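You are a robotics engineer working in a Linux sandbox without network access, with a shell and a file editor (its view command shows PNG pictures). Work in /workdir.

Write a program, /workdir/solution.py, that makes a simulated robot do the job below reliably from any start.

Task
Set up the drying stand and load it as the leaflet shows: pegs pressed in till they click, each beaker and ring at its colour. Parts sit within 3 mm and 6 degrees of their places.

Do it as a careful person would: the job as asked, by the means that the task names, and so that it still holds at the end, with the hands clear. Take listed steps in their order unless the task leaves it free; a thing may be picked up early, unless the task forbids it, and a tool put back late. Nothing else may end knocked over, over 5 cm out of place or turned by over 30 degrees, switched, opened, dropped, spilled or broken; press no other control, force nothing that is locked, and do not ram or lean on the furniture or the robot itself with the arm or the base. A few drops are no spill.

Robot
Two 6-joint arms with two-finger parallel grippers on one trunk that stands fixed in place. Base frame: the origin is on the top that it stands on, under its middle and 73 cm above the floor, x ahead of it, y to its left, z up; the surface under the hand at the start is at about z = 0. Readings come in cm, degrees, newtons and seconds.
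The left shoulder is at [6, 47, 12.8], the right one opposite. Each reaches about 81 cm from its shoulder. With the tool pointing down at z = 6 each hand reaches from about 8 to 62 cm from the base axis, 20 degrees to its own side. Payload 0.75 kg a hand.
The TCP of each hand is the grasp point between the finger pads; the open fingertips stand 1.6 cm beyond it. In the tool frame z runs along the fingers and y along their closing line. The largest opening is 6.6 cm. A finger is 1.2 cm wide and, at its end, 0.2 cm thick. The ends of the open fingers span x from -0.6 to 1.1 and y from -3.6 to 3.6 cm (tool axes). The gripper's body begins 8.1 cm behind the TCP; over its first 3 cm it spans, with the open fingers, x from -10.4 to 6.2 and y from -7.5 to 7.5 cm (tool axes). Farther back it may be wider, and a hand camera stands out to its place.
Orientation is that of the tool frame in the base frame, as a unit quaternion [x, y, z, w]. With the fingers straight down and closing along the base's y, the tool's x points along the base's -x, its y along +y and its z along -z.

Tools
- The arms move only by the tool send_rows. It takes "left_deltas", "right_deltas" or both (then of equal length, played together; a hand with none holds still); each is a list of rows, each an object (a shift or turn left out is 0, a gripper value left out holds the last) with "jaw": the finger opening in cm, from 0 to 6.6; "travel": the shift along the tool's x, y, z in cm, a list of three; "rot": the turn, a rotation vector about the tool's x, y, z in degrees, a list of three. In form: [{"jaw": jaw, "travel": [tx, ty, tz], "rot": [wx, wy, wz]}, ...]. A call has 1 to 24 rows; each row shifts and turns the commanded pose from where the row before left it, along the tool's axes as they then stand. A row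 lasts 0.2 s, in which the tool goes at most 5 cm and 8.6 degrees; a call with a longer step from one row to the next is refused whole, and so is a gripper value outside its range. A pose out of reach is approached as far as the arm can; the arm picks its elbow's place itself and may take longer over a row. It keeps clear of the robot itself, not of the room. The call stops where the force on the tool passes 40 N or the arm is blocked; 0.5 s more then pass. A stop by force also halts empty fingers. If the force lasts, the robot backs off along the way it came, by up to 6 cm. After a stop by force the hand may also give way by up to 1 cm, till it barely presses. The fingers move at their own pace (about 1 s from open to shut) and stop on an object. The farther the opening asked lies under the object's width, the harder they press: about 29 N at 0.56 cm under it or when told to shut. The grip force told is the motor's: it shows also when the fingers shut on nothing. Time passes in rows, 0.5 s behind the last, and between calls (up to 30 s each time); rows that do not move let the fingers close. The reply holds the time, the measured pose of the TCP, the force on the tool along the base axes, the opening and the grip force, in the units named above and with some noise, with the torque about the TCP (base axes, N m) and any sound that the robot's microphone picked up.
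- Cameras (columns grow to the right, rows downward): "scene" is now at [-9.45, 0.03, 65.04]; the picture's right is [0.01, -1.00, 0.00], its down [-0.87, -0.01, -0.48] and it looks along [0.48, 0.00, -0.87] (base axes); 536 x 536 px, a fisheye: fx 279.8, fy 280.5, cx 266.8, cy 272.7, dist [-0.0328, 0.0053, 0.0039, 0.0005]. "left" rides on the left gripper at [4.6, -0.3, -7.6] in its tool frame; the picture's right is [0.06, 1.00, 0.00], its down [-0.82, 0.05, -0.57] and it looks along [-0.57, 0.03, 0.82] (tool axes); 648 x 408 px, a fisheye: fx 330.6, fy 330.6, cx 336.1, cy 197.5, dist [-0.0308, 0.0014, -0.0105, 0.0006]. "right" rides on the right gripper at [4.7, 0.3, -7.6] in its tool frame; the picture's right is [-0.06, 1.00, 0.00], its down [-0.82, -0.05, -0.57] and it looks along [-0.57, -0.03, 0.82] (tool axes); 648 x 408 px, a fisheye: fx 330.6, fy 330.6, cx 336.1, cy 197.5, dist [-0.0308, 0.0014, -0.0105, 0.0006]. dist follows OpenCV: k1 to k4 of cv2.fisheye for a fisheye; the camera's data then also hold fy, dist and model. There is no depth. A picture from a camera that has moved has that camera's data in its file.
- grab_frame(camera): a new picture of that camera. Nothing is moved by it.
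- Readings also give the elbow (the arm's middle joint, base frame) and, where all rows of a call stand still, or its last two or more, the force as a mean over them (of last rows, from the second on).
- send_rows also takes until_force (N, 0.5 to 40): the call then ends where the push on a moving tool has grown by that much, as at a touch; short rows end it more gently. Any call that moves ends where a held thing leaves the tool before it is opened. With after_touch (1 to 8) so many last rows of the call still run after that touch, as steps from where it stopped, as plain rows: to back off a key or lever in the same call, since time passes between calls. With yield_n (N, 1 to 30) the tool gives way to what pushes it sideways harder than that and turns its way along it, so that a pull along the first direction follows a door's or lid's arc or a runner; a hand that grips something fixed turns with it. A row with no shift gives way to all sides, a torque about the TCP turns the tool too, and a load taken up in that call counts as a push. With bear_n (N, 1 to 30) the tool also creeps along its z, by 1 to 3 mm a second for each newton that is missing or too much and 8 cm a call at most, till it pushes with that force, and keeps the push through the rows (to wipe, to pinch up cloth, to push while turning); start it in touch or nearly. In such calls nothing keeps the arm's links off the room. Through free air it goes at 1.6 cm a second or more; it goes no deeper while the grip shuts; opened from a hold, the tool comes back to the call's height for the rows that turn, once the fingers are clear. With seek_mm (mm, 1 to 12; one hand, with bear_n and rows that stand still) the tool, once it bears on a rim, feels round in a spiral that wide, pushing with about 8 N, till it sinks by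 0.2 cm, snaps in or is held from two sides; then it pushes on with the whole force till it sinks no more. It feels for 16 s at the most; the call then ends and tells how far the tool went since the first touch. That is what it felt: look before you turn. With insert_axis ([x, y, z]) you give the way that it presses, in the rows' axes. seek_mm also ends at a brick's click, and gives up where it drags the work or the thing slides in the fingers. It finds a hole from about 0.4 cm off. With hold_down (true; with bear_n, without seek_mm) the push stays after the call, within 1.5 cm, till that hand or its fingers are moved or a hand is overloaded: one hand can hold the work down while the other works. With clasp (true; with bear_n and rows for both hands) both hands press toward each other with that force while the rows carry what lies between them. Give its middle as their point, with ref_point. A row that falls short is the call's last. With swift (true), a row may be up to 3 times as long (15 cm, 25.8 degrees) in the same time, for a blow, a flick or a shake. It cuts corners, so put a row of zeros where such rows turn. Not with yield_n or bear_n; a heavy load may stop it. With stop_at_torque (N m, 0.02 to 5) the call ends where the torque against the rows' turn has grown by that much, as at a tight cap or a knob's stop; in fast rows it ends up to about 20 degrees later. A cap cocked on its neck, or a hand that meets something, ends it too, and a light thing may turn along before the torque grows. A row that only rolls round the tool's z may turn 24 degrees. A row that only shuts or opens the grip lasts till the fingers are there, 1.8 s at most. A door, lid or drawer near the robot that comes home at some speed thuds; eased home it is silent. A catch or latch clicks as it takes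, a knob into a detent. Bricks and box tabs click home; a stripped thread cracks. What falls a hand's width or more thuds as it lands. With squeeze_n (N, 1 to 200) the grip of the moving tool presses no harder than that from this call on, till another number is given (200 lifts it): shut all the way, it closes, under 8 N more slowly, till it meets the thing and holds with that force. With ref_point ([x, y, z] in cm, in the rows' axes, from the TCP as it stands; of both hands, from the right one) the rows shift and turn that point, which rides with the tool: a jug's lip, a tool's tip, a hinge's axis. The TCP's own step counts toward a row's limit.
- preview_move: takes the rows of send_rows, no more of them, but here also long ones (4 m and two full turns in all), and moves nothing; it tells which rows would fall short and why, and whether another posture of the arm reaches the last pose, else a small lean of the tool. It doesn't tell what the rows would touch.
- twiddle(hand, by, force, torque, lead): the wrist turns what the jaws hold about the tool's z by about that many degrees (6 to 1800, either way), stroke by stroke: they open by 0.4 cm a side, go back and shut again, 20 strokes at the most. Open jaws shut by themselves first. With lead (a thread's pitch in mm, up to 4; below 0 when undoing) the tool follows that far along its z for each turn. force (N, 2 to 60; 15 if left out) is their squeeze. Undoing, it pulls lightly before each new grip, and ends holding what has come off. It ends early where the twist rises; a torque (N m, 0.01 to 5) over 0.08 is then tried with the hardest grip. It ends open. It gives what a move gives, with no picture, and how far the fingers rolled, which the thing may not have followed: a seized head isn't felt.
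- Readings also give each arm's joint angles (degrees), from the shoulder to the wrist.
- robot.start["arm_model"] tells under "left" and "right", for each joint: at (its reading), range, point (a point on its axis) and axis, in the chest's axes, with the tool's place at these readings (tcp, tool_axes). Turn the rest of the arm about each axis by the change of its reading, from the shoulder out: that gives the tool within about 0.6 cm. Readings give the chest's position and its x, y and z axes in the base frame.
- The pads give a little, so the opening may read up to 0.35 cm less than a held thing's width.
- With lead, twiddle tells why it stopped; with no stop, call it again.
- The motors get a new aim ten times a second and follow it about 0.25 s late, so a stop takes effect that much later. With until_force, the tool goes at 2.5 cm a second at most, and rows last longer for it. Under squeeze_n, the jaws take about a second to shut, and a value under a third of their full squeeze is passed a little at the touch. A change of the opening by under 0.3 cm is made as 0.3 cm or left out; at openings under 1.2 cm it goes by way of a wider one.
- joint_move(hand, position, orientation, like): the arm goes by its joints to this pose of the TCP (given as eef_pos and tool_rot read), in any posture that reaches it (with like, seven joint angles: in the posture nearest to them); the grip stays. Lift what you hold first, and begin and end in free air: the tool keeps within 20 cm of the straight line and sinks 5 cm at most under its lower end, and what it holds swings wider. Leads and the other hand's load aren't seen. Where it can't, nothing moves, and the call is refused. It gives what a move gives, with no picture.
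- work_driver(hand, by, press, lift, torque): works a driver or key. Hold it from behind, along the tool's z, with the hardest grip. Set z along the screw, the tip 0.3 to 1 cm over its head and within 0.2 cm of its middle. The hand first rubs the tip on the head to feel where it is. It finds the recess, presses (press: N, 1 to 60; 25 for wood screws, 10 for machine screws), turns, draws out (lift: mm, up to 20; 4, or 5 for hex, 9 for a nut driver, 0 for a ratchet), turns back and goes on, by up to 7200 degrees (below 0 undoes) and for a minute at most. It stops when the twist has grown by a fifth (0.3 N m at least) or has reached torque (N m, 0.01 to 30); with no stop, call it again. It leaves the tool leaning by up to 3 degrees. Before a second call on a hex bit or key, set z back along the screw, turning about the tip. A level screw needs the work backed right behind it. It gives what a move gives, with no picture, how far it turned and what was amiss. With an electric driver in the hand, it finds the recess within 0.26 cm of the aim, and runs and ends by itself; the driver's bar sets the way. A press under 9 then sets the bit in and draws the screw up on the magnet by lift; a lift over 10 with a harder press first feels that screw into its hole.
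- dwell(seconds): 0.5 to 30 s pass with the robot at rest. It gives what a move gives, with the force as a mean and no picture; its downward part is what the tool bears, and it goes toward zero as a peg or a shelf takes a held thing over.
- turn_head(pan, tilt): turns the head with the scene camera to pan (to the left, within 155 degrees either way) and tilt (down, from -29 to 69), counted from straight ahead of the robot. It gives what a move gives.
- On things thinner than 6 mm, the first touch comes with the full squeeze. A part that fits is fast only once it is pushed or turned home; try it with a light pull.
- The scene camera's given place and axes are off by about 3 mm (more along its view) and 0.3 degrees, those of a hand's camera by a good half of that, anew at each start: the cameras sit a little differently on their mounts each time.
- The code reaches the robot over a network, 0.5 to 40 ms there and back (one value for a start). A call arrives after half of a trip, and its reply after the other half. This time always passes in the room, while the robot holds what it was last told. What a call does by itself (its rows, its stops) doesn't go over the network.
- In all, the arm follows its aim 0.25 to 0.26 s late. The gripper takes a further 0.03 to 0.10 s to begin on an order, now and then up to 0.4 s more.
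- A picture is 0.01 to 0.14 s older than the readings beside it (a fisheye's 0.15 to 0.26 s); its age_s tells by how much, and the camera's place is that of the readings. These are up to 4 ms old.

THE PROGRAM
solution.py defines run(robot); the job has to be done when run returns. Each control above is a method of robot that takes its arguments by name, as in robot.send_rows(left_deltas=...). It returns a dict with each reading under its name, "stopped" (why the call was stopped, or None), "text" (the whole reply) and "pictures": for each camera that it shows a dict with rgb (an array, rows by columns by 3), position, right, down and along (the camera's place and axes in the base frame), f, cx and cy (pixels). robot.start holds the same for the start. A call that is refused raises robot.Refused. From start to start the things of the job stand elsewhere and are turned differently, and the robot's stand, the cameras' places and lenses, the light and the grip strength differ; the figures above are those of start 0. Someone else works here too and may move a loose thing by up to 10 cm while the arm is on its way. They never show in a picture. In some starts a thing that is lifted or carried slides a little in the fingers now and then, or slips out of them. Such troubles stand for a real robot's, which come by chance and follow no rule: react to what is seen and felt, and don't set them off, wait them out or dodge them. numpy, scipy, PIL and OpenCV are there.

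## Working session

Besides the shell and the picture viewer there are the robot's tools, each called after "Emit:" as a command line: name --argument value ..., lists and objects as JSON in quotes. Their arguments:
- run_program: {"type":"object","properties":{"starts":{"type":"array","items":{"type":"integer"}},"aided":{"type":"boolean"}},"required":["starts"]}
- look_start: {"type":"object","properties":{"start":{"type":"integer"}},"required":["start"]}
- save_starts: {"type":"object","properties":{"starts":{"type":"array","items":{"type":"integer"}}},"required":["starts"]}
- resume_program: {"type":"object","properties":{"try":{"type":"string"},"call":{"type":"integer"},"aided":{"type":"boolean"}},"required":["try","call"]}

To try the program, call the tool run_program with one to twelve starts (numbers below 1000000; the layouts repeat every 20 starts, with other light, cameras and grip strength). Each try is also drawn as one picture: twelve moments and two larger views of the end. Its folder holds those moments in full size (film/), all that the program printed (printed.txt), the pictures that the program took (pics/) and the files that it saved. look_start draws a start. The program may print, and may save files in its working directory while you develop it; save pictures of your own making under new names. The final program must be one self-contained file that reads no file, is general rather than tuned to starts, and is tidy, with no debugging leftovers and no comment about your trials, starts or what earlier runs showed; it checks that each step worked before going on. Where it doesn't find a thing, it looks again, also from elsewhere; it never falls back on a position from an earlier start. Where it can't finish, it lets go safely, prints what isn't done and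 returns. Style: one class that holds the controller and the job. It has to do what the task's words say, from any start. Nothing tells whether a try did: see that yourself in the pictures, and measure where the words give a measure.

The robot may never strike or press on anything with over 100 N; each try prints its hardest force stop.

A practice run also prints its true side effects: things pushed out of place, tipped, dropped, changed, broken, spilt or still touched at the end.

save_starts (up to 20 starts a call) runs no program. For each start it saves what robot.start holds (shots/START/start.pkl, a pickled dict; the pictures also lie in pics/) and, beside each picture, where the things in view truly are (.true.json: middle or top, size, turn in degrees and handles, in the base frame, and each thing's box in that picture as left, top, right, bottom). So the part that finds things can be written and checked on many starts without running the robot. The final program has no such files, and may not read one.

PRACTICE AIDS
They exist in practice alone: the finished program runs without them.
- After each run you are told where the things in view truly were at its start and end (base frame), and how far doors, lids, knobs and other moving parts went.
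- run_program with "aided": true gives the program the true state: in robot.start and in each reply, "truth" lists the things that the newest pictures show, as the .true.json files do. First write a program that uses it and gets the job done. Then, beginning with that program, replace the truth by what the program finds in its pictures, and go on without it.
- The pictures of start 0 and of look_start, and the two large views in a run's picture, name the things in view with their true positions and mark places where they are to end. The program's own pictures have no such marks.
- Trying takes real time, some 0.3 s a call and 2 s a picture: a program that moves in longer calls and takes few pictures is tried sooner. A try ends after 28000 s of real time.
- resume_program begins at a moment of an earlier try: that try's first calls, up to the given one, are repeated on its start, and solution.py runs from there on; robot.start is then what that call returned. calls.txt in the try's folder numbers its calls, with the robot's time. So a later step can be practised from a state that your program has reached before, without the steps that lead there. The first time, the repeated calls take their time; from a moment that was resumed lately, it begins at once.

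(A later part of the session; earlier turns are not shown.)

View /workdir/v/a.png

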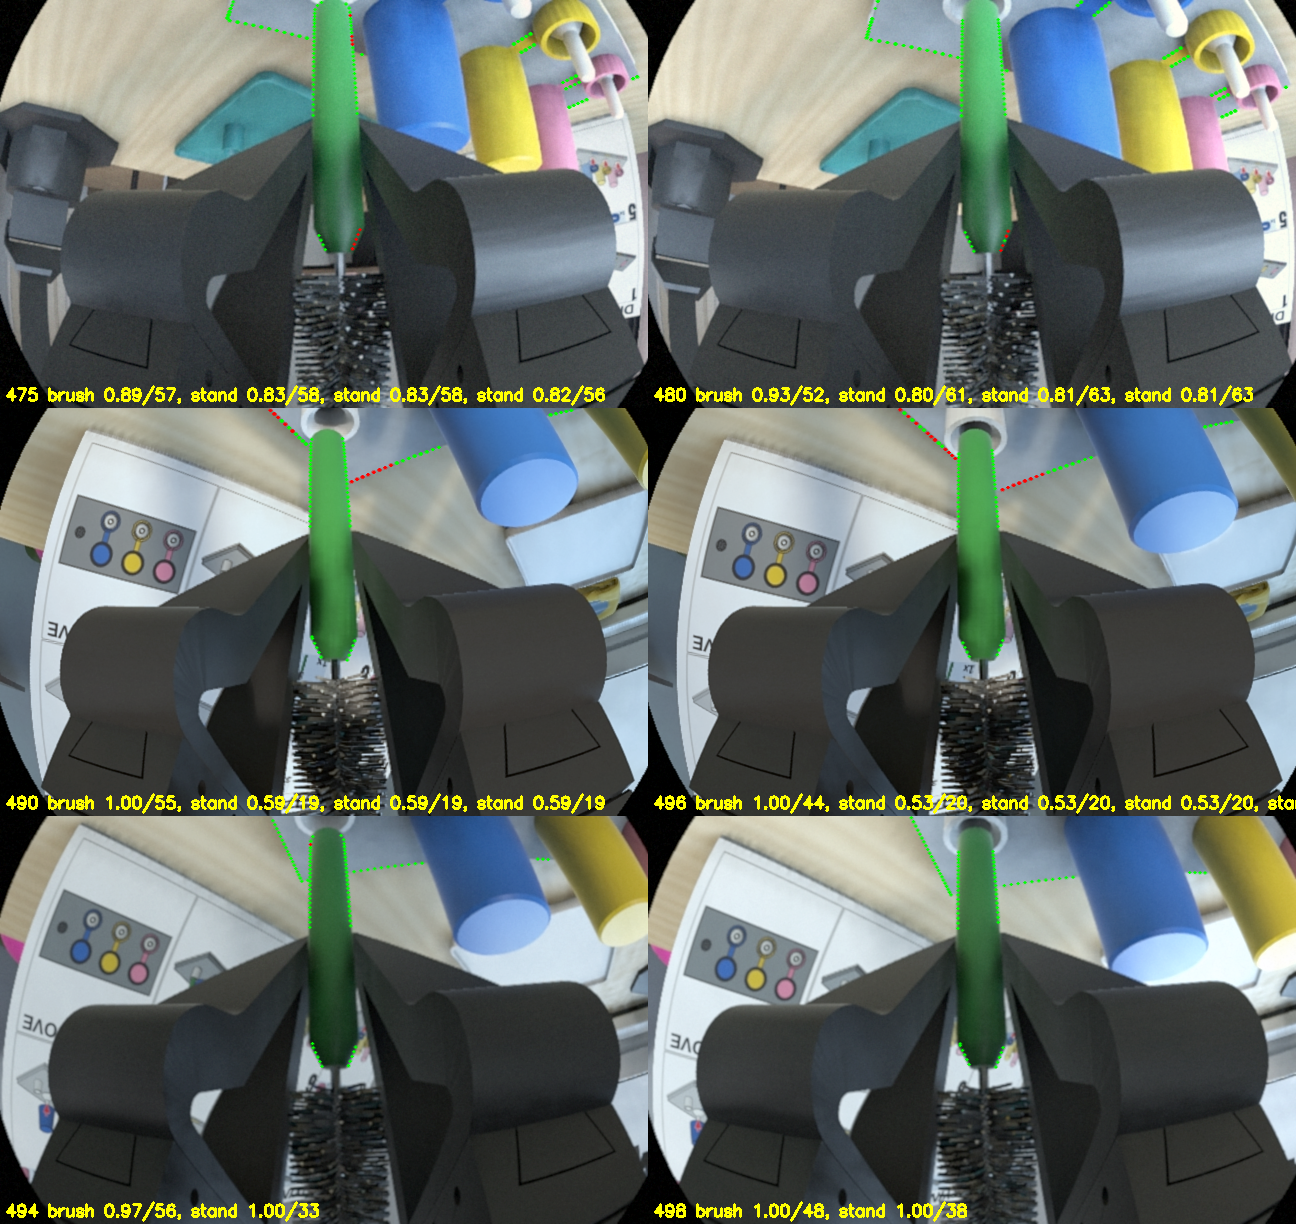

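```bash
cd /workdir && cp -r src src_v5 && wc -l src/* && cat src/a_head.py
```

```text
  588 src/a_head.py
  745 src/b_ctl.py
   76 src/z_dev.py
    4 src/zz_run.py
 1413 total
"""Sets up the drying stand and loads it as its leaflet shows.

Lengths are in cm, poses are 4 x 4 matrices, angles in radians unless named as degrees.
The scene camera finds things roughly. Each arm is then calibrated on pictures of the empty
stand, and its hand camera measures every part before the grasp, in the fingers and in its place.
"""
from types import SimpleNamespace

import cv2
import numpy as np
from scipy.spatial.transform import Rotation

DEBUG_LOOK = False  # dbg
HANDS = ('left', 'right')
UP = np.array([0.0, 0.0, 1.0])

# The stand, in its own frame: x runs toward the brush cup, y to the left of that.
SLAB_TOP = 2.0
COLUMNS = {'pink': -10.2, 'yellow': -2.6, 'blue': 5.0}
LONG_ROW, SHORT_ROW = 3.2, -3.8
CUP, CUP_HEIGHT = (11.23, -0.09), 3.4
PEG_LIFT = 0.15  # of a clicked peg's collar over the slab

# The leaflet's steps in their order: the kind of part and its places, by colour.
STEPS = [(kind, {colour: (x, row) for colour, x in COLUMNS.items()})
         for kind, row in (('long peg', LONG_ROW), ('short peg', SHORT_ROW), ('beaker', LONG_ROW), ('ring', SHORT_ROW))]
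STEPS.append(('brush', {'green': CUP}))

# The peg tray's sockets, in its own frame: three long pegs, three short pegs and the brush.
SOCKETS = [(x, y, 2.1) for y in (6.0, 0.0) for x in (-6.5, 0.0, 6.5)] + [(0.0, -7.0, 0.7)]

# The parts are solids of revolution: (radius, height over the seat) along the outline.
PIN = [(0.3, -1.3), (0.41, -1.19), (0.41, 0.0)]
PROFILES = {
    'long peg': PIN + [(1.9, 0.0), (1.9, 0.12), (0.6, 1.75), (0.6, 6.27), (0.45, 6.58)],
    'short peg': PIN + [(1.45, 0.0), (1.45, 0.12), (0.6, 1.25), (0.6, 3.9), (0.45, 4.2)],
    'beaker': [(2.61, 0.0), (2.16, 7.68), (2.05, 7.8)],
    'ring': [(2.19, 0.0), (2.19, 1.6)],
    'brush': [(0.6, 0.0), (0.6, 7.2), (0.3, 7.9), (1.05, 8.3), (1.05, 12.2)],
}
RING_BORE = 1.81

# Typical colours (RGB). Only ratios are used, so the light's strength doesn't matter.
COLOURS = {
    'table': (176, 176, 155), 'stone': (120, 138, 154), 'hole': (35, 40, 45), 'tray': (157, 175, 187),
    'white': (182, 200, 210), 'teal': (52, 115, 122), 'green': (55, 146, 88), 'pink': (180, 120, 150),
    'yellow': (170, 165, 52), 'blue': (43, 88, 170), 'plain': None,
}
TONES = list(COLOURS)
LOG_COLOURS = np.log([rgb or (1, 1, 1) for rgb in COLOURS.values()])
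PLAIN = TONES.index('plain')

# A finger by cross-sections: (z, least x, greatest x, inner face, outer face); y counts from the pad.
FINGER = np.array([(1.55, -0.25, 0.85, 0.0, 0.2), (0.0, -0.55, 1.15, 0.0, 1.0), (-3.5, -1.4, 2.45, 0.3, 2.5),
                   (-5.5, -1.9, 3.2, 0.5, 2.8), (-7.5, -1.9, 3.2, 0.5, 2.8)])

PAD = np.array([0.3, 0.0, 0.0])  # the middle of the pads, in the tool frame
CAMERA = np.array([4.6, 0.0, -7.6])
FULL_OPENING = 6.6
RETREAT = np.array([1.5, 0.0, -6.0])  # from a grasp to where the hand camera sees the whole part

# How each kind is handled. height: of the grasp over the seat. depth: of that point along the fingers.
# width: there. opening: to come and go with. squeeze: N. tilts: of the fingers against the part's axis,
# in degrees, the liked one first. entry: how high over its place the part meets the peg, hole or cup.
# slack: how far beside its place it may be seen to sit (the cup itself keeps the brush near enough).
PEG_GRASP = dict(depth=0.2, width=1.2, opening=3.6, squeeze=200, entry=1.3, slack=0.3, tilts=(0, 10, 20, 30, 40, 50))
GRASPS = {
    'long peg': dict(PEG_GRASP, height=3.7),
    'short peg': dict(PEG_GRASP, height=2.8),
    'beaker': dict(height=6.5, depth=0.8, width=4.5, opening=6.2, squeeze=12, entry=6.5, slack=0.2,
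                   tilts=(10, 0, 20, 30, 40, 50)),
    'ring': dict(height=1.3, depth=0.9, width=4.5, opening=5.8, squeeze=8, entry=4.1, slack=0.2,
                 tilts=(10, 0, 20, 30, 40)),
    'brush': dict(height=5.3, depth=0.3, width=1.2, opening=3.6, squeeze=200, entry=3.4, slack=0.7,
                  tilts=(40, 45, 35, 50, 30)),
}
ON_ITS_SIDE = dict(depth=1.0, room=0.2, tilts=(60, 70, 50, 80, 90, 100, -60, -70, -50, -80, -90))

# Views for calibrating: place along the stand, distance, swing about the upright and tilt (degrees).
CALIBRATION_VIEWS = [(0, 26, 0, 10), (-3, 22, 45, 0), (-2, 21, 90, 20), (-6, 19, 30, 30), (2, 24, 0, 40),
                     (3, 20, -45, 20), (-3, 22, -90, 0), (-5, 18, -30, 0)]

# Doubt about a pose before it is fitted to a picture: shifts and turns in the thing's own axes.
ON_LEVEL = (1.0, 1.0, 0.03, 0.002, 0.002, 0.1)
STANDING = (1.0, 1.0, 0.25, 0.03, 0.03, 0.001)
LYING = (1.0, 0.25, 1.0, 0.1, 0.25, 0.001)
NEAR_LEVEL = (0.4, 0.4, 0.15, 0.006, 0.006, 0.02)
IN_HAND = (0.2, 0.2, 0.15, 0.04, 0.04, 0.001)
NO_FIT = SimpleNamespace(pose=None, share=0.0, count=0, size=0)
WIDE = (16, 12, 8, 5, 3, 2)  # pixels to seek edges within, round by round, from a rough start
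NARROW = (4, 3, 2)

# Friction lets each joint rest this far to either side of its command.
PLAY = np.radians([0.2, 0.7, 0.25, 0.2, 0.2, 0.25])

STIFFNESS = np.array([45.0, 265.0, 230.0, 75.0, 40.0, 10.0]) * 100  # of the joints, N cm a radian
FRICTION, CREEP_LIMIT, PRESS_STEP, PRESS_LIMIT = 4.0, 6.5, 3.0, 32.0  # N

# Spread of an arm's errors: joint offsets, joint sag, camera mount (shift, turn), base (shift, turn).
ERROR_SPREAD = np.r_[np.radians([3, 3, 3, 4, 3, 4]), np.radians([0.01, 1, 1, 1, 1, 0.01]) / 50,
                     [0.2] * 3, np.radians([0.2] * 3), 0.9, 0.9, 0.5, np.radians([0.4, 0.4, 0.01])]


# ---------------------------------------------------------------- poses

def pose(shift=(0, 0, 0), turn=(0, 0, 0)):
    """Pose, or a batch of poses, from shifts and rotation vectors."""
    shift, turn = np.broadcast_arrays(np.asarray(shift, float), np.asarray(turn, float))
    T = np.zeros(shift.shape[:-1] + (4, 4))
    T[..., :3, :3] = Rotation.from_rotvec(turn.reshape(-1, 3).copy()).as_matrix().reshape(shift.shape + (3,))
    T[..., :3, 3], T[..., 3, 3] = shift, 1
    return T


def twist(T):
    """Shift and rotation vector of a pose, or of a batch of poses."""
    turn = Rotation.from_matrix(T[..., :3, :3].reshape(-1, 3, 3)).as_rotvec()
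    return np.concatenate([T[..., :3, 3], turn.reshape(T.shape[:-2] + (3,))], -1)


def carry(T, points):
    """Points of a frame, in the frame that its pose T is given in."""
    return points @ np.swapaxes(T[..., :3, :3], -1, -2) + T[..., None, :3, 3]


def unit(v):
    return v / np.maximum(np.linalg.norm(v, axis=-1, keepdims=True), 1e-9)


def pose_grid(centre, radius, step, yaws=(0.0,)):
    """Upright poses round a point, at each of the headings."""
    offsets = np.arange(-(radius // step), radius // step + 1) * step
    x, y, yaw = (a.ravel() for a in np.meshgrid(offsets, offsets, yaws))
    inside = np.hypot(x, y) <= radius
    return pose(np.c_[x, y, 0 * x][inside] + centre, np.outer(yaw[inside], UP))


def leaning(degrees):
    """Poses of a tool that points down and leans toward +x, its camera trailing."""
    return pose(turn=np.multiply.outer(np.pi - np.radians(degrees), (0, 1, 0)))


def heading(T):
    return np.arctan2(T[1, 0], T[0, 0])


def raised(T, height):
    return pose(height * UP) @ T


def lean(T):
    """Angle of a pose's z axis from the upright, in degrees."""
    return np.degrees(np.arccos(np.clip(T[2, 2], -1, 1)))


def lies(T):
    return lean(T) > 45


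def apart(A, B):
    return np.linalg.norm(A[:3, 3] - B[:3, 3])


def nearer_hand(point):
    return 'left' if point[1] > 0 else 'right'


# ---------------------------------------------------------------- the arm's chain

def chain(arm, q):
    """Tool pose, joint points and joint axes of the nominal arm, for one set of angles or many."""
    joints = pose(turn=(q - arm.rest)[..., None] * arm.axes)
    joints[..., :3, 3] = arm.points - (joints[..., :3, :3] @ arm.points[..., None])[..., 0]
    for i in range(1, 6):
        joints[..., i, :, :] = joints[..., i - 1, :, :] @ joints[..., i, :, :]
    points = (joints[..., :3, :3] @ arm.points[..., None])[..., 0] + joints[..., :3, 3]
    return joints[..., 5, :, :] @ arm.rest_tool, points, (joints[..., :3, :3] @ arm.axes[..., None])[..., 0]


def true_chain(arm, q, errors=None):
    """As chain, but for the arm as it truly stands at the readings q."""
    errors = arm.errors if errors is None else errors
    tool, points, axes = chain(arm, q)
    load = (tool[..., :3, 3] - 10 * tool[..., :3, 2])[..., None, :]
    levers = (np.cross(load - points, -UP) * axes).sum(-1)
    tool, points, axes = chain(arm, q + errors[..., :6] + errors[..., 6:12] * levers)
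    base = pose(arm.points[0] + errors[..., 18:21], errors[..., 21:24]) @ pose(-arm.points[0])
    return base @ tool, carry(base, points), axes @ np.swapaxes(base[..., :3, :3], -1, -2)


def jacobian(point, points, axes):
    """Shift of a point that rides with the tool, and the tool's turn, per joint."""
    return np.swapaxes(np.concatenate([np.cross(axes, point[..., None, :] - points), axes], -1), -1, -2)


def solve_joints(arm, goals, model=true_chain, seed=None):
    """Joint readings that bring the tool to the goal poses, and whether each is reached."""
    if seed is None:
        away = goals[..., :3, 3] - 20 * goals[..., :3, 2] - arm.points[0]
        q = np.broadcast_to(np.radians([0, 20, 80, 0, 80, 0]), goals.shape[:-2] + (6,)).copy()
        q[..., 0] = np.arctan2(away[..., 1], away[..., 0]) * arm.axes[0, 2]
        roll = np.swapaxes(chain(arm, q)[0], -1, -2)[..., :3, :3] @ goals[..., :3, :3]
        q[..., 5] = np.arctan2(roll[..., 1, 0] - roll[..., 0, 1], roll[..., 0, 0] + roll[..., 1, 1]) * arm.roll_sense
    else:
        q = np.broadcast_to(seed, goals.shape[:-2] + (6,)).copy()
    for _ in range(15):
        tool, points, axes = model(arm, q)
        miss = twist(goals @ np.linalg.inv(tool))
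        miss[..., :3] = goals[..., :3, 3] - tool[..., :3, 3]
        reached = np.abs(miss * [1, 1, 1, 20, 20, 20]).max(-1) < 0.003
        if reached.all():
            break
        step = np.linalg.solve(jacobian(tool[..., :3, 3], points, axes), miss[..., None])[..., 0]
        q += step / np.maximum(1, np.abs(step).max(-1, keepdims=True) / 0.35)
        q[..., 2], q[..., 4] = np.maximum(q[..., 2], np.radians(16)), np.maximum(q[..., 4], np.radians(3))
    return q, reached


def strain(arm, q, reached):
    """A cost for postures near the arm's limits, endless beyond them."""
    lowest = np.maximum(arm.limits[:, 0], np.radians([-180, -180, 22, -120, 12, -180]))
    room = np.degrees(np.minimum(q - lowest, arm.limits[:, 1] - q)).min(-1)
    return np.where(reached & (room > 3), np.maximum(1 - room / 20, 0) ** 2 * 4, np.inf)


# ---------------------------------------------------------------- models of the things

def circle(radius, z, x=0.0, y=0.0, count=36):
    a = np.arange(count) * 2 * np.pi / count
    return np.c_[x + radius * np.cos(a), y + radius * np.sin(a), np.full(count, z)]


def box(xs, ys, zs):
    return np.array([(x, y, z) for x in xs for y in ys for z in zs], float)


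def tube(x, y, z):
    """The outside of a cup that the brush stands in."""
    return np.vstack([circle(1.05, height, x, y) for height in (z, z + CUP_HEIGHT)])


def probes(tone, points, sign=1, normals=0.0):
    """Rows of point, normal, tone and sign: where a tone is to be seen (1) or not to be seen (-1)."""
    return np.c_[points, points * 0 + normals, np.tile([TONES.index(tone), sign], (len(points), 1))]


def lattice(xs, ys, z):
    return box(xs, ys, [z])


def border(x, y, z):
    """Points along the sides of a level rectangle of that half length and half width."""
    along = np.linspace(-0.85, 0.85, 7)
    return np.vstack([lattice(along * x, [-y, y], z), lattice([-x, x], along * y, z)])


def make_thing(name, pieces, probe_sets, decks=(), **more):
    """pieces: convex bodies (tone, points), lowest first. decks: level boxes that parts can rest on."""
    return SimpleNamespace(name=name, pieces=[(TONES.index(tone), points) for tone, points in pieces], pose=None,
                           probes=np.vstack(probe_sets), decks=decks, done=False,
                           **{'kind': name, 'flatten': 0, **more})


def make_stand():
    slab = box((-14.5, 14.5), (-7, 7), (0, SLAB_TOP))
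    pieces = [('plain', slab), ('stone', slab[slab[:, 2] > 0])]
    probe_sets, along = [], np.linspace(SHORT_ROW + 1.2, LONG_ROW - 1.2, 5)
    for colour, x in COLUMNS.items():
        pieces.append((colour, box((x - 0.6, x + 0.6), (SHORT_ROW + 0.48, LONG_ROW - 0.46), [SLAB_TOP])))
        pieces += [('hole', circle(0.485, SLAB_TOP, x, y)) for y in (LONG_ROW, SHORT_ROW)]
        probe_sets += [probes(colour, lattice([x], along, SLAB_TOP)),
                       probes(colour, lattice([x - 1.8, x + 1.8], along[::2], SLAB_TOP), -1)]
    pieces.append(('plain', tube(*CUP, SLAB_TOP)))
    return make_thing('stand', pieces, probe_sets, [slab])


def tray_decks(x, y):
    """The floor and the four rims of a tray of that half length and half width."""
    rims = [box((-x, x), (side * y, side * (y - 0.4)), (0, 1.5)) for side in (-1, 1)]
    rims += [box((side * x, side * (x - 0.4)), (-y, y), (0, 1.5)) for side in (-1, 1)]
    return [box((-x, x), (-y, y), (0, 0.7)), *rims]


def make_peg_tray():
    block = box((-9.2, 9.2), (-2.7, 8.7), (0, 2.1))
    probe_sets = [probes('teal', border(9.7, 9.7, 1)), probes('teal', border(11.5, 11.5, 1), -1),
                  probes('teal', box((-6.5, 0, 6.5), (0, 6), (2.6, 3.6)), -1),
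                  probes('green', box([0], [-7], (5, 6, 7, 8)))]
    pieces = [('teal', box((-10.5, 10.5), (-10.5, 10.5), (0, 1.4))), ('teal', block), ('plain', tube(*SOCKETS[-1]))]
    return make_thing('peg tray', pieces, probe_sets, [*tray_decks(10.5, 10.5), block])


def make_beaker_tray():
    probe_sets = [probes('table', border(12.7, 10.7, 0)), probes('table', border(10.5, 8.5, 1), -1)]
    return make_thing('beaker tray', [('tray', box((-11.5, 11.5), (-9.5, 9.5), (0, 1.5)))], probe_sets,
                      tray_decks(11.5, 9.5))


def grasp_for(kind, fallen):
    """How a part is taken as it stands or lies; room is the clearance that the hand is to keep."""
    grasp = {'room': 0.45, **GRASPS[kind]}
    if fallen:
        grasp.update(ON_ITS_SIDE, opening=min(grasp['opening'], grasp['width'] + 1.5))
    return SimpleNamespace(**grasp)


def make_part(kind, tone):
    profile = np.array(PROFILES[kind])
    pieces, probe_sets = [], []
    for (r0, z0), (r1, z1) in zip(profile, profile[1:]):
        if z1 == z0:
            continue
        plain = z1 <= 0 or (kind == 'brush' and z1 > 8)
        pieces.append(('plain' if plain else tone, np.vstack([circle(r0, z0), circle(r1, z1)])))
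        for t in [] if plain else np.linspace(0, 1, int((z1 - z0) / 1.3) + 3)[1:-1]:
            r, z = r0 + t * (r1 - r0), z0 + t * (z1 - z0)
            probe_sets += [probes(tone, circle(max(r - 0.3, 0.1), z, count=int(2 + 4 * r))),
                           probes(tone, circle(r + 0.6, z, count=12), -1, circle(1, 0, count=12))]
    radius, top = profile[-1]
    if kind == 'ring':
        probe_sets += [probes(tone, circle(0.6, 0.8, count=6), -1), probes(tone, circle(radius + 0.8, 0.8, count=12), -1)]
    else:
        for r, z, side in ((radius, top, 1), (profile[:, 0].max(), 0, -1)):
            outward = unit(circle(1, side, count=12))
            probe_sets.append(probes(tone, circle(r, z, count=12) + 0.7 * outward, -1, outward))
    name = kind if tone in ('white', 'green') else f'{tone} {kind}'
    return make_thing(name, pieces, probe_sets, kind=kind, profile=profile, grasp=grasp_for(kind, False),
                      flatten=0 if tone == 'white' else 0.7, place=None, clicked=False)


def finger_sections(opening, heights):
    """Corners of the two fingers' cross-sections at the given z: finger, section, corner, coordinate."""
    x0, x1, inner, outer = (np.interp(heights, FINGER[::-1, 0], column) for column in FINGER[::-1, 1:].T)
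    corners = [(x0, inner), (x1, inner), (x1 - 0.3 * (outer - inner), outer), (x0, outer)]
    return np.array([np.stack([np.c_[x, side * (opening / 2 + y), heights] for x, y in corners], 1) for side in (-1, 1)])


def gripper_points(opening):
    """Points all over the hand, in the tool frame, for telling how clear it stays of things."""
    corners = finger_sections(opening, np.linspace(1.55, -7.5, 16))
    sides = (corners + np.roll(corners, 1, 2)) / 2
    rail = box(np.linspace(-1.3, 2.7, 4), np.linspace(-7.5, 7.5, 13), (-7.6, -10))
    camera = box((3.6, 4.8, 6.2), (-1.1, 0, 1.1), (-7.3, -9.4))
    bracket = box(np.linspace(-11, -2.5, 7), np.linspace(-2.4, 2.4, 4), (-9.2, -13.7))
    wrist = [circle(4.2, z, count=14) for z in (-11.5, -14, -17, -21)]
    return np.vstack([corners.reshape(-1, 3), sides.reshape(-1, 3), rail, camera, bracket, *wrist])


def body_points(part):
    """Points all over a part, in its own frame."""
    heights = np.arange(part.profile[0, 1], part.profile[-1, 1], 1.0)
    between = np.c_[np.interp(heights, part.profile[:, 1], part.profile[:, 0]), heights]
    return np.vstack([circle(r, z, count=12) for r, z in np.vstack([part.profile, between])])


def lying(part):
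    """A part's pose on its side, on its widest rim and its head, with its middle over the origin."""
    radii, heights = part.profile.T
    widest = np.argmax(radii)
    beyond = heights > heights[widest] + 0.5
    droop = np.arctan(((radii[widest] - radii[beyond]) / (heights[beyond] - heights[widest])).min())
    if part.kind == 'brush':
        droop = -np.arctan((radii[widest] - radii[0]) / heights[widest])
    T = pose(turn=(np.pi / 2 + droop, 0, 0)) @ pose(-heights[-1] / 2 * UP)
    return raised(T, -carry(T, body_points(part))[:, 2].min())


def columns(part):
    """Upright cylinders (x, y, radius, top) that cover a part as it stands or lies."""
    rims = carry(part.pose, body_points(part)).reshape(-1, 12, 3)
    rims = rims[:len(part.profile)] if abs(part.pose[2, 2]) > 0.98 else rims
    middles = rims.mean(1)
    return np.c_[middles[:, :2], np.linalg.norm(rims[:, 0] - middles, axis=1), rims[..., 2].max(1)]


def deck_gap(T, deck, points):
    """How far points lie beside a level box of the thing at pose T; below 0 inside."""
    local = carry(np.linalg.inv(T), points)[..., :2]
    return np.maximum(deck[:, :2].min(0) - local, local - deck[:, :2].max(0)).max(-1)


# ---------------------------------------------------------------- pictures

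def project(view, points):
    """Pixels of points of the base frame, through the view's fisheye."""
    local = (points - view.pose[:3, 3]) @ view.pose[:3, :3]
    off_axis = np.hypot(local[..., 0], local[..., 1])
    angle = np.arctan2(off_axis, local[..., 2])
    bent = angle * np.polyval(np.r_[view.dist[::-1], 1], np.minimum(angle, 1.2) ** 2)
    return view.centre + view.focal * local[..., :2] * (bent / np.maximum(off_axis, 1e-9))[..., None]


def pixel(image, uv, outside=0):
    """Values of an image at pixels."""
    u, v = np.rint(uv[..., 0]).astype(int), np.rint(uv[..., 1]).astype(int)
    inside = (u >= 0) & (v >= 0) & (u < image.shape[1]) & (v < image.shape[0])
    return np.where(inside, image[v * inside, u * inside], outside)


def outline(view, points):
    """Points along the outline of a convex body, about five pixels apart, with pixels and outward normals."""
    rays = unit(points - view.pose[:3, 3])
    middle = unit(rays.mean(0))
    across = unit(np.cross(view.pose[:3, 1], middle))
    flat = rays @ np.c_[across, np.cross(middle, across)] / np.maximum(rays @ middle, 1e-3)[:, None]
    corners = cv2.convexHull((flat * 1000).astype(np.float32), returnPoints=False)[:, 0]
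    corners = np.r_[corners, corners[0]]
    way = np.r_[0, np.cumsum(np.linalg.norm(np.diff(rays[corners], axis=0), axis=1))] * view.focal[0]
    count = max(12, int(way[-1] / 5))
    at = (np.arange(count)[:, None] + [0.5, 0.4, 0.6]) * way[-1] / count
    spots = np.stack([np.interp(at, way, column) for column in points[corners].T], -1)
    uv = project(view, spots)
    tangent = unit(uv[:, 2] - uv[:, 1])
    return spots[:, 0], uv[:, 0], np.c_[tangent[:, 1], -tangent[:, 0]]


def fill(image, uv, value):
    cv2.fillPoly(image, [np.rint(uv * 8).astype(np.int32)], value, shift=3)
    return image


def paint(view, thing, T, tones):
    """Paints a thing's tones into an image; returns its outlines as (tone, points, pixels, normals)."""
    behind = tones.copy()
    lines = [(tone, *outline(view, carry(T, points))) for tone, points in thing.pieces]
    for tone, _, uv, _ in lines:
        fill(tones, uv, tone)
    if thing.kind == 'ring':
        rims = [outline(view, carry(T, circle(RING_BORE, z))) for z in thing.profile[:, 1]]
        bore = np.logical_and(*(fill(np.zeros_like(tones), uv, 1) for _, uv, _ in rims))
        tones[bore] = behind[bore]
        lines += [(lines[0][0], points, uv, -normals) for points, uv, normals in rims]
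    return lines


def find_edges(image, uv, normals, contrast, reach, flatten):
    """Offset along each normal of the best edge of the expected contrast, and its strength (1: as expected).

    flatten is the share of light and shade that is taken out first."""
    steps = np.arange(-reach - 2, reach + 2.01, 0.5)
    lines = uv[:, None] + steps[:, None] * normals[:, None]
    profile = sum(cv2.remap(image, (lines + side * normals[:, None, ::-1] * [-1, 1]).astype(np.float32), None,
                            cv2.INTER_LINEAR, borderMode=cv2.BORDER_REPLICATE) for side in (-1, 0, 1)) / 3
    shade = profile.mean(2, keepdims=True) + 8
    profile = profile * (shade.mean(1, keepdims=True) / shade) ** flatten
    level = (profile / (profile.mean(1, keepdims=True) + 8) * contrast[:, None]).sum(2)
    drop = (level[:, :-6] + level[:, 1:-5] + level[:, 2:-4] - level[:, 4:-2] - level[:, 5:-1] - level[:, 6:]) / 3
    steps = steps[3:-3]
    best = np.argmax((drop * np.exp(-0.5 * (steps / (reach + 1)) ** 2))[:, 1:-1], 1) + 1
    before, peak, after = (drop[np.arange(len(best)), best + k] for k in (-1, 0, 1))
    fraction = np.clip(0.5 * (before - after) / np.minimum(before - 2 * peak + after, -1e-6), -1, 1)
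    return steps[best] + 0.5 * fraction, peak


def visible_outline(view, thing, T, backdrop, hidden):
    """The thing's edges that can be seen: points, pixels, normals and the colour contrast across each."""
    tones = backdrop.copy()
    lines = paint(view, thing, T, tones)
    own = np.concatenate([np.full(len(points), tone) for tone, points, _, _ in lines])
    points, uv, normals = (np.vstack([line[k] for line in lines]) for k in (1, 2, 3))
    inner, outer = (pixel(tones, uv + side * 1.6 * normals, PLAIN) for side in (-1, 1))
    change = LOG_COLOURS[inner] - LOG_COLOURS[outer]
    weights = change - 0.8 * change.mean(1, keepdims=True)
    size = (weights * change).sum(1)
    keep = (inner == own) & (inner != PLAIN) & (outer != PLAIN) & (size > 0.02) & ~pixel(hidden, uv, True)
    return points[keep], uv[keep], normals[keep], weights[keep] / size[keep, None]


def fit_pose(view, thing, start, spread, backdrop, hidden, reaches):
    """Moves a thing's model onto the picture's edges; spread is the start's doubt in the thing's own axes.

    Gives the pose, the size of the outline in view, the count and share of its points that lie on edges,
    and the information that the picture holds on the pose."""
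    T, prior = start, np.diag(1 / np.square(spread))
    fit = NO_FIT
    for reach in reaches:
        points, uv, normals, contrast = visible_outline(view, thing, T, backdrop, hidden)
        if len(points) < 8:
            break
        offsets, strength = find_edges(view.image, uv, normals, contrast, reach, thing.flatten)
        nudges = T @ pose(1e-3 * np.eye(6, 3), 1e-3 * np.eye(6, 3, -3)) @ np.linalg.inv(T)
        J = ((project(view, carry(nudges, points)) - uv) * normals).sum(-1).T / 1e-3
        strayed, step = twist(np.linalg.inv(start) @ T), np.zeros(6)
        for scale in np.geomspace(reach, max(0.6, reach / 5), 5):
            weights = np.clip(strength / 0.3 - 0.3, 0, 1) / (1 + ((offsets - J @ step) / scale) ** 2) / 1.5 ** 2
            information = J.T @ (J * weights[:, None])
            step = np.linalg.solve(information + prior, J.T @ (weights * offsets) - prior @ strayed)
        T = T @ pose(step[:3], step[3:])
        good = (np.abs(offsets - J @ step) < 1.5) & (strength > 0.15)
        fit = SimpleNamespace(pose=T, share=good.mean(), count=good.sum(), size=len(good), information=information)
    return fit


def merit(fit):
    return fit.share * np.sqrt(fit.count)


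def better(fit, *others):
    """The given fit, unless one of the others is clearly better."""
    best = max(others, key=merit)
    return best if merit(best) > 1.15 * merit(fit) else fit


def tone_map(view, tone):
    """How well each pixel's colour matches a tone, from 0 to 1."""
    if tone not in view.maps:
        logs = np.log(cv2.GaussianBlur(view.image, (0, 0), 0.7) + 10)
        hue, wanted = ((c[..., 0] - c[..., 1] + 0.1) + 1j * (c[..., 1] - c[..., 2] + 0.03)
                       for c in (logs, np.log(np.exp(LOG_COLOURS[tone]) + 10)))
        if TONES[tone] == 'white':
            blue = np.clip(view.image[::4, ::4, 2], 0, 255).astype(np.uint8)
            around = cv2.resize(cv2.medianBlur(blue, 11 if view.camera == 'scene' else 41), logs.shape[1::-1])
            match = (logs[..., 2] - np.log(around + 10.0)) / 0.15, 2.5 - np.abs(hue) / 0.14
        else:
            match = np.abs(hue / wanted) / 0.25 - 1, 2.5 - np.abs(np.angle(hue / wanted)) / 0.22
        view.maps[tone] = np.clip(match[0], 0, 1) * np.clip(match[1], 0, 1)
    return view.maps[tone]


def score_poses(view, rows, poses, hidden):
    """Share of the probes that see their tone where it belongs, less the share that see it elsewhere."""
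    points = carry(poses, rows[:, :3])
    uv = project(view, points)
    facing = (unit(points - view.pose[:3, 3]) * (rows[:, 3:6] @ np.swapaxes(poses[:, :3, :3], 1, 2))).sum(-1)
    weights = np.clip(1.5 - np.abs(facing) / 0.3, 0, 1)
    seen = np.zeros(weights.shape)
    for tone in np.unique(rows[:, 6]).astype(int):
        seen[:, rows[:, 6] == tone] = pixel(tone_map(view, tone), uv[:, rows[:, 6] == tone])
    seen = np.where(pixel(hidden, uv, True), 0.25, seen)
    return sum(sign * (seen * weights)[:, rows[:, 7] == sign].sum(1)
               / np.maximum(weights[:, rows[:, 7] == sign].sum(1), 1e-6) for sign in (1, -1))


def best_poses(view, thing, poses, hidden, count=1):
    """The poses at which a thing's colours match the picture best, no two alike."""
    inside = thing.probes[thing.probes[:, 7] > 0]
    rough = score_poses(view, inside[::max(1, len(inside) // 8)], poses, hidden)
    poses = poses[np.argsort(-rough)[:6000]]
    scores, found = score_poses(view, thing.probes, poses, hidden), []
    while len(found) < count and scores.max() > 0.2:
        best = np.argmax(scores)
        found.append(poses[best])
        scores[np.linalg.norm(poses[:, :3] - poses[best, :3], axis=(1, 2)) < 1.2] = -1
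    return found


# ---------------------------------------------------------------- calibration

def make_arm(model, chest):
    """The six turning joints of an arm, from the robot's own description."""
    used = [i for i, axis in enumerate(model['axis']) if any(axis)]
    rest, limits, points, axes = (np.array(model[key], float)[used] for key in ('at', 'range', 'point', 'axis'))
    tool = pose(np.add(model['tcp'], chest), Rotation.from_matrix(np.transpose(model['tool_axes'])).as_rotvec())
    return SimpleNamespace(used=used, rest=np.radians(rest), limits=np.radians(limits), points=points + chest,
                           axes=unit(axes), rest_tool=tool, roll_sense=np.sign(axes[5] @ tool[:3, 2]),
                           errors=np.zeros(len(ERROR_SPREAD)))


def true_pose(arm, q, read, errors=None):
    """Where something that rides with the tool truly is, if it is read at that pose."""
    return true_chain(arm, q, errors)[0] @ np.linalg.inv(chain(arm, q)[0]) @ read


def true_camera(arm, q, read, errors=None):
    errors = arm.errors if errors is None else errors
    return true_pose(arm, q, read, errors) @ pose(errors[..., 12:15], errors[..., 15:18])


def calibrate(arm, sightings, stand_pose):
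    """Finds the errors of an arm that explain where its hand camera saw the stand.

    Gives how badly each sighting still disagrees, in standard deviations."""
    size, jitter = len(ERROR_SPREAD), np.diag(np.square([0.02] * 3 + [0.0006] * 3))
    errors = np.zeros(size)
    for trust in (1e9, 1e9, 100, 30, 16, 16):
        normal, gradient, misfits = np.diag(ERROR_SPREAD ** -2.0), -errors / ERROR_SPREAD ** 2, []
        for seen in sightings:
            cameras = true_camera(arm, seen.q, seen.read, errors + 1e-5 * np.eye(size + 1, size, -1))
            miss = twist(np.linalg.inv(cameras @ seen.stand) @ stand_pose)
            weight = np.linalg.inv(np.linalg.inv(seen.information + np.eye(6)) + jitter)
            misfits.append(np.sqrt(miss[0] @ weight @ miss[0]))
            weight /= 1 + misfits[-1] ** 2 / trust
            J = (miss[1:] - miss[0]).T / 1e-5
            normal += J.T @ weight @ J
            gradient -= J.T @ weight @ miss[0]
        errors = errors + np.linalg.solve(normal, gradient)
    arm.errors = errors
    return np.array(misfits)
```

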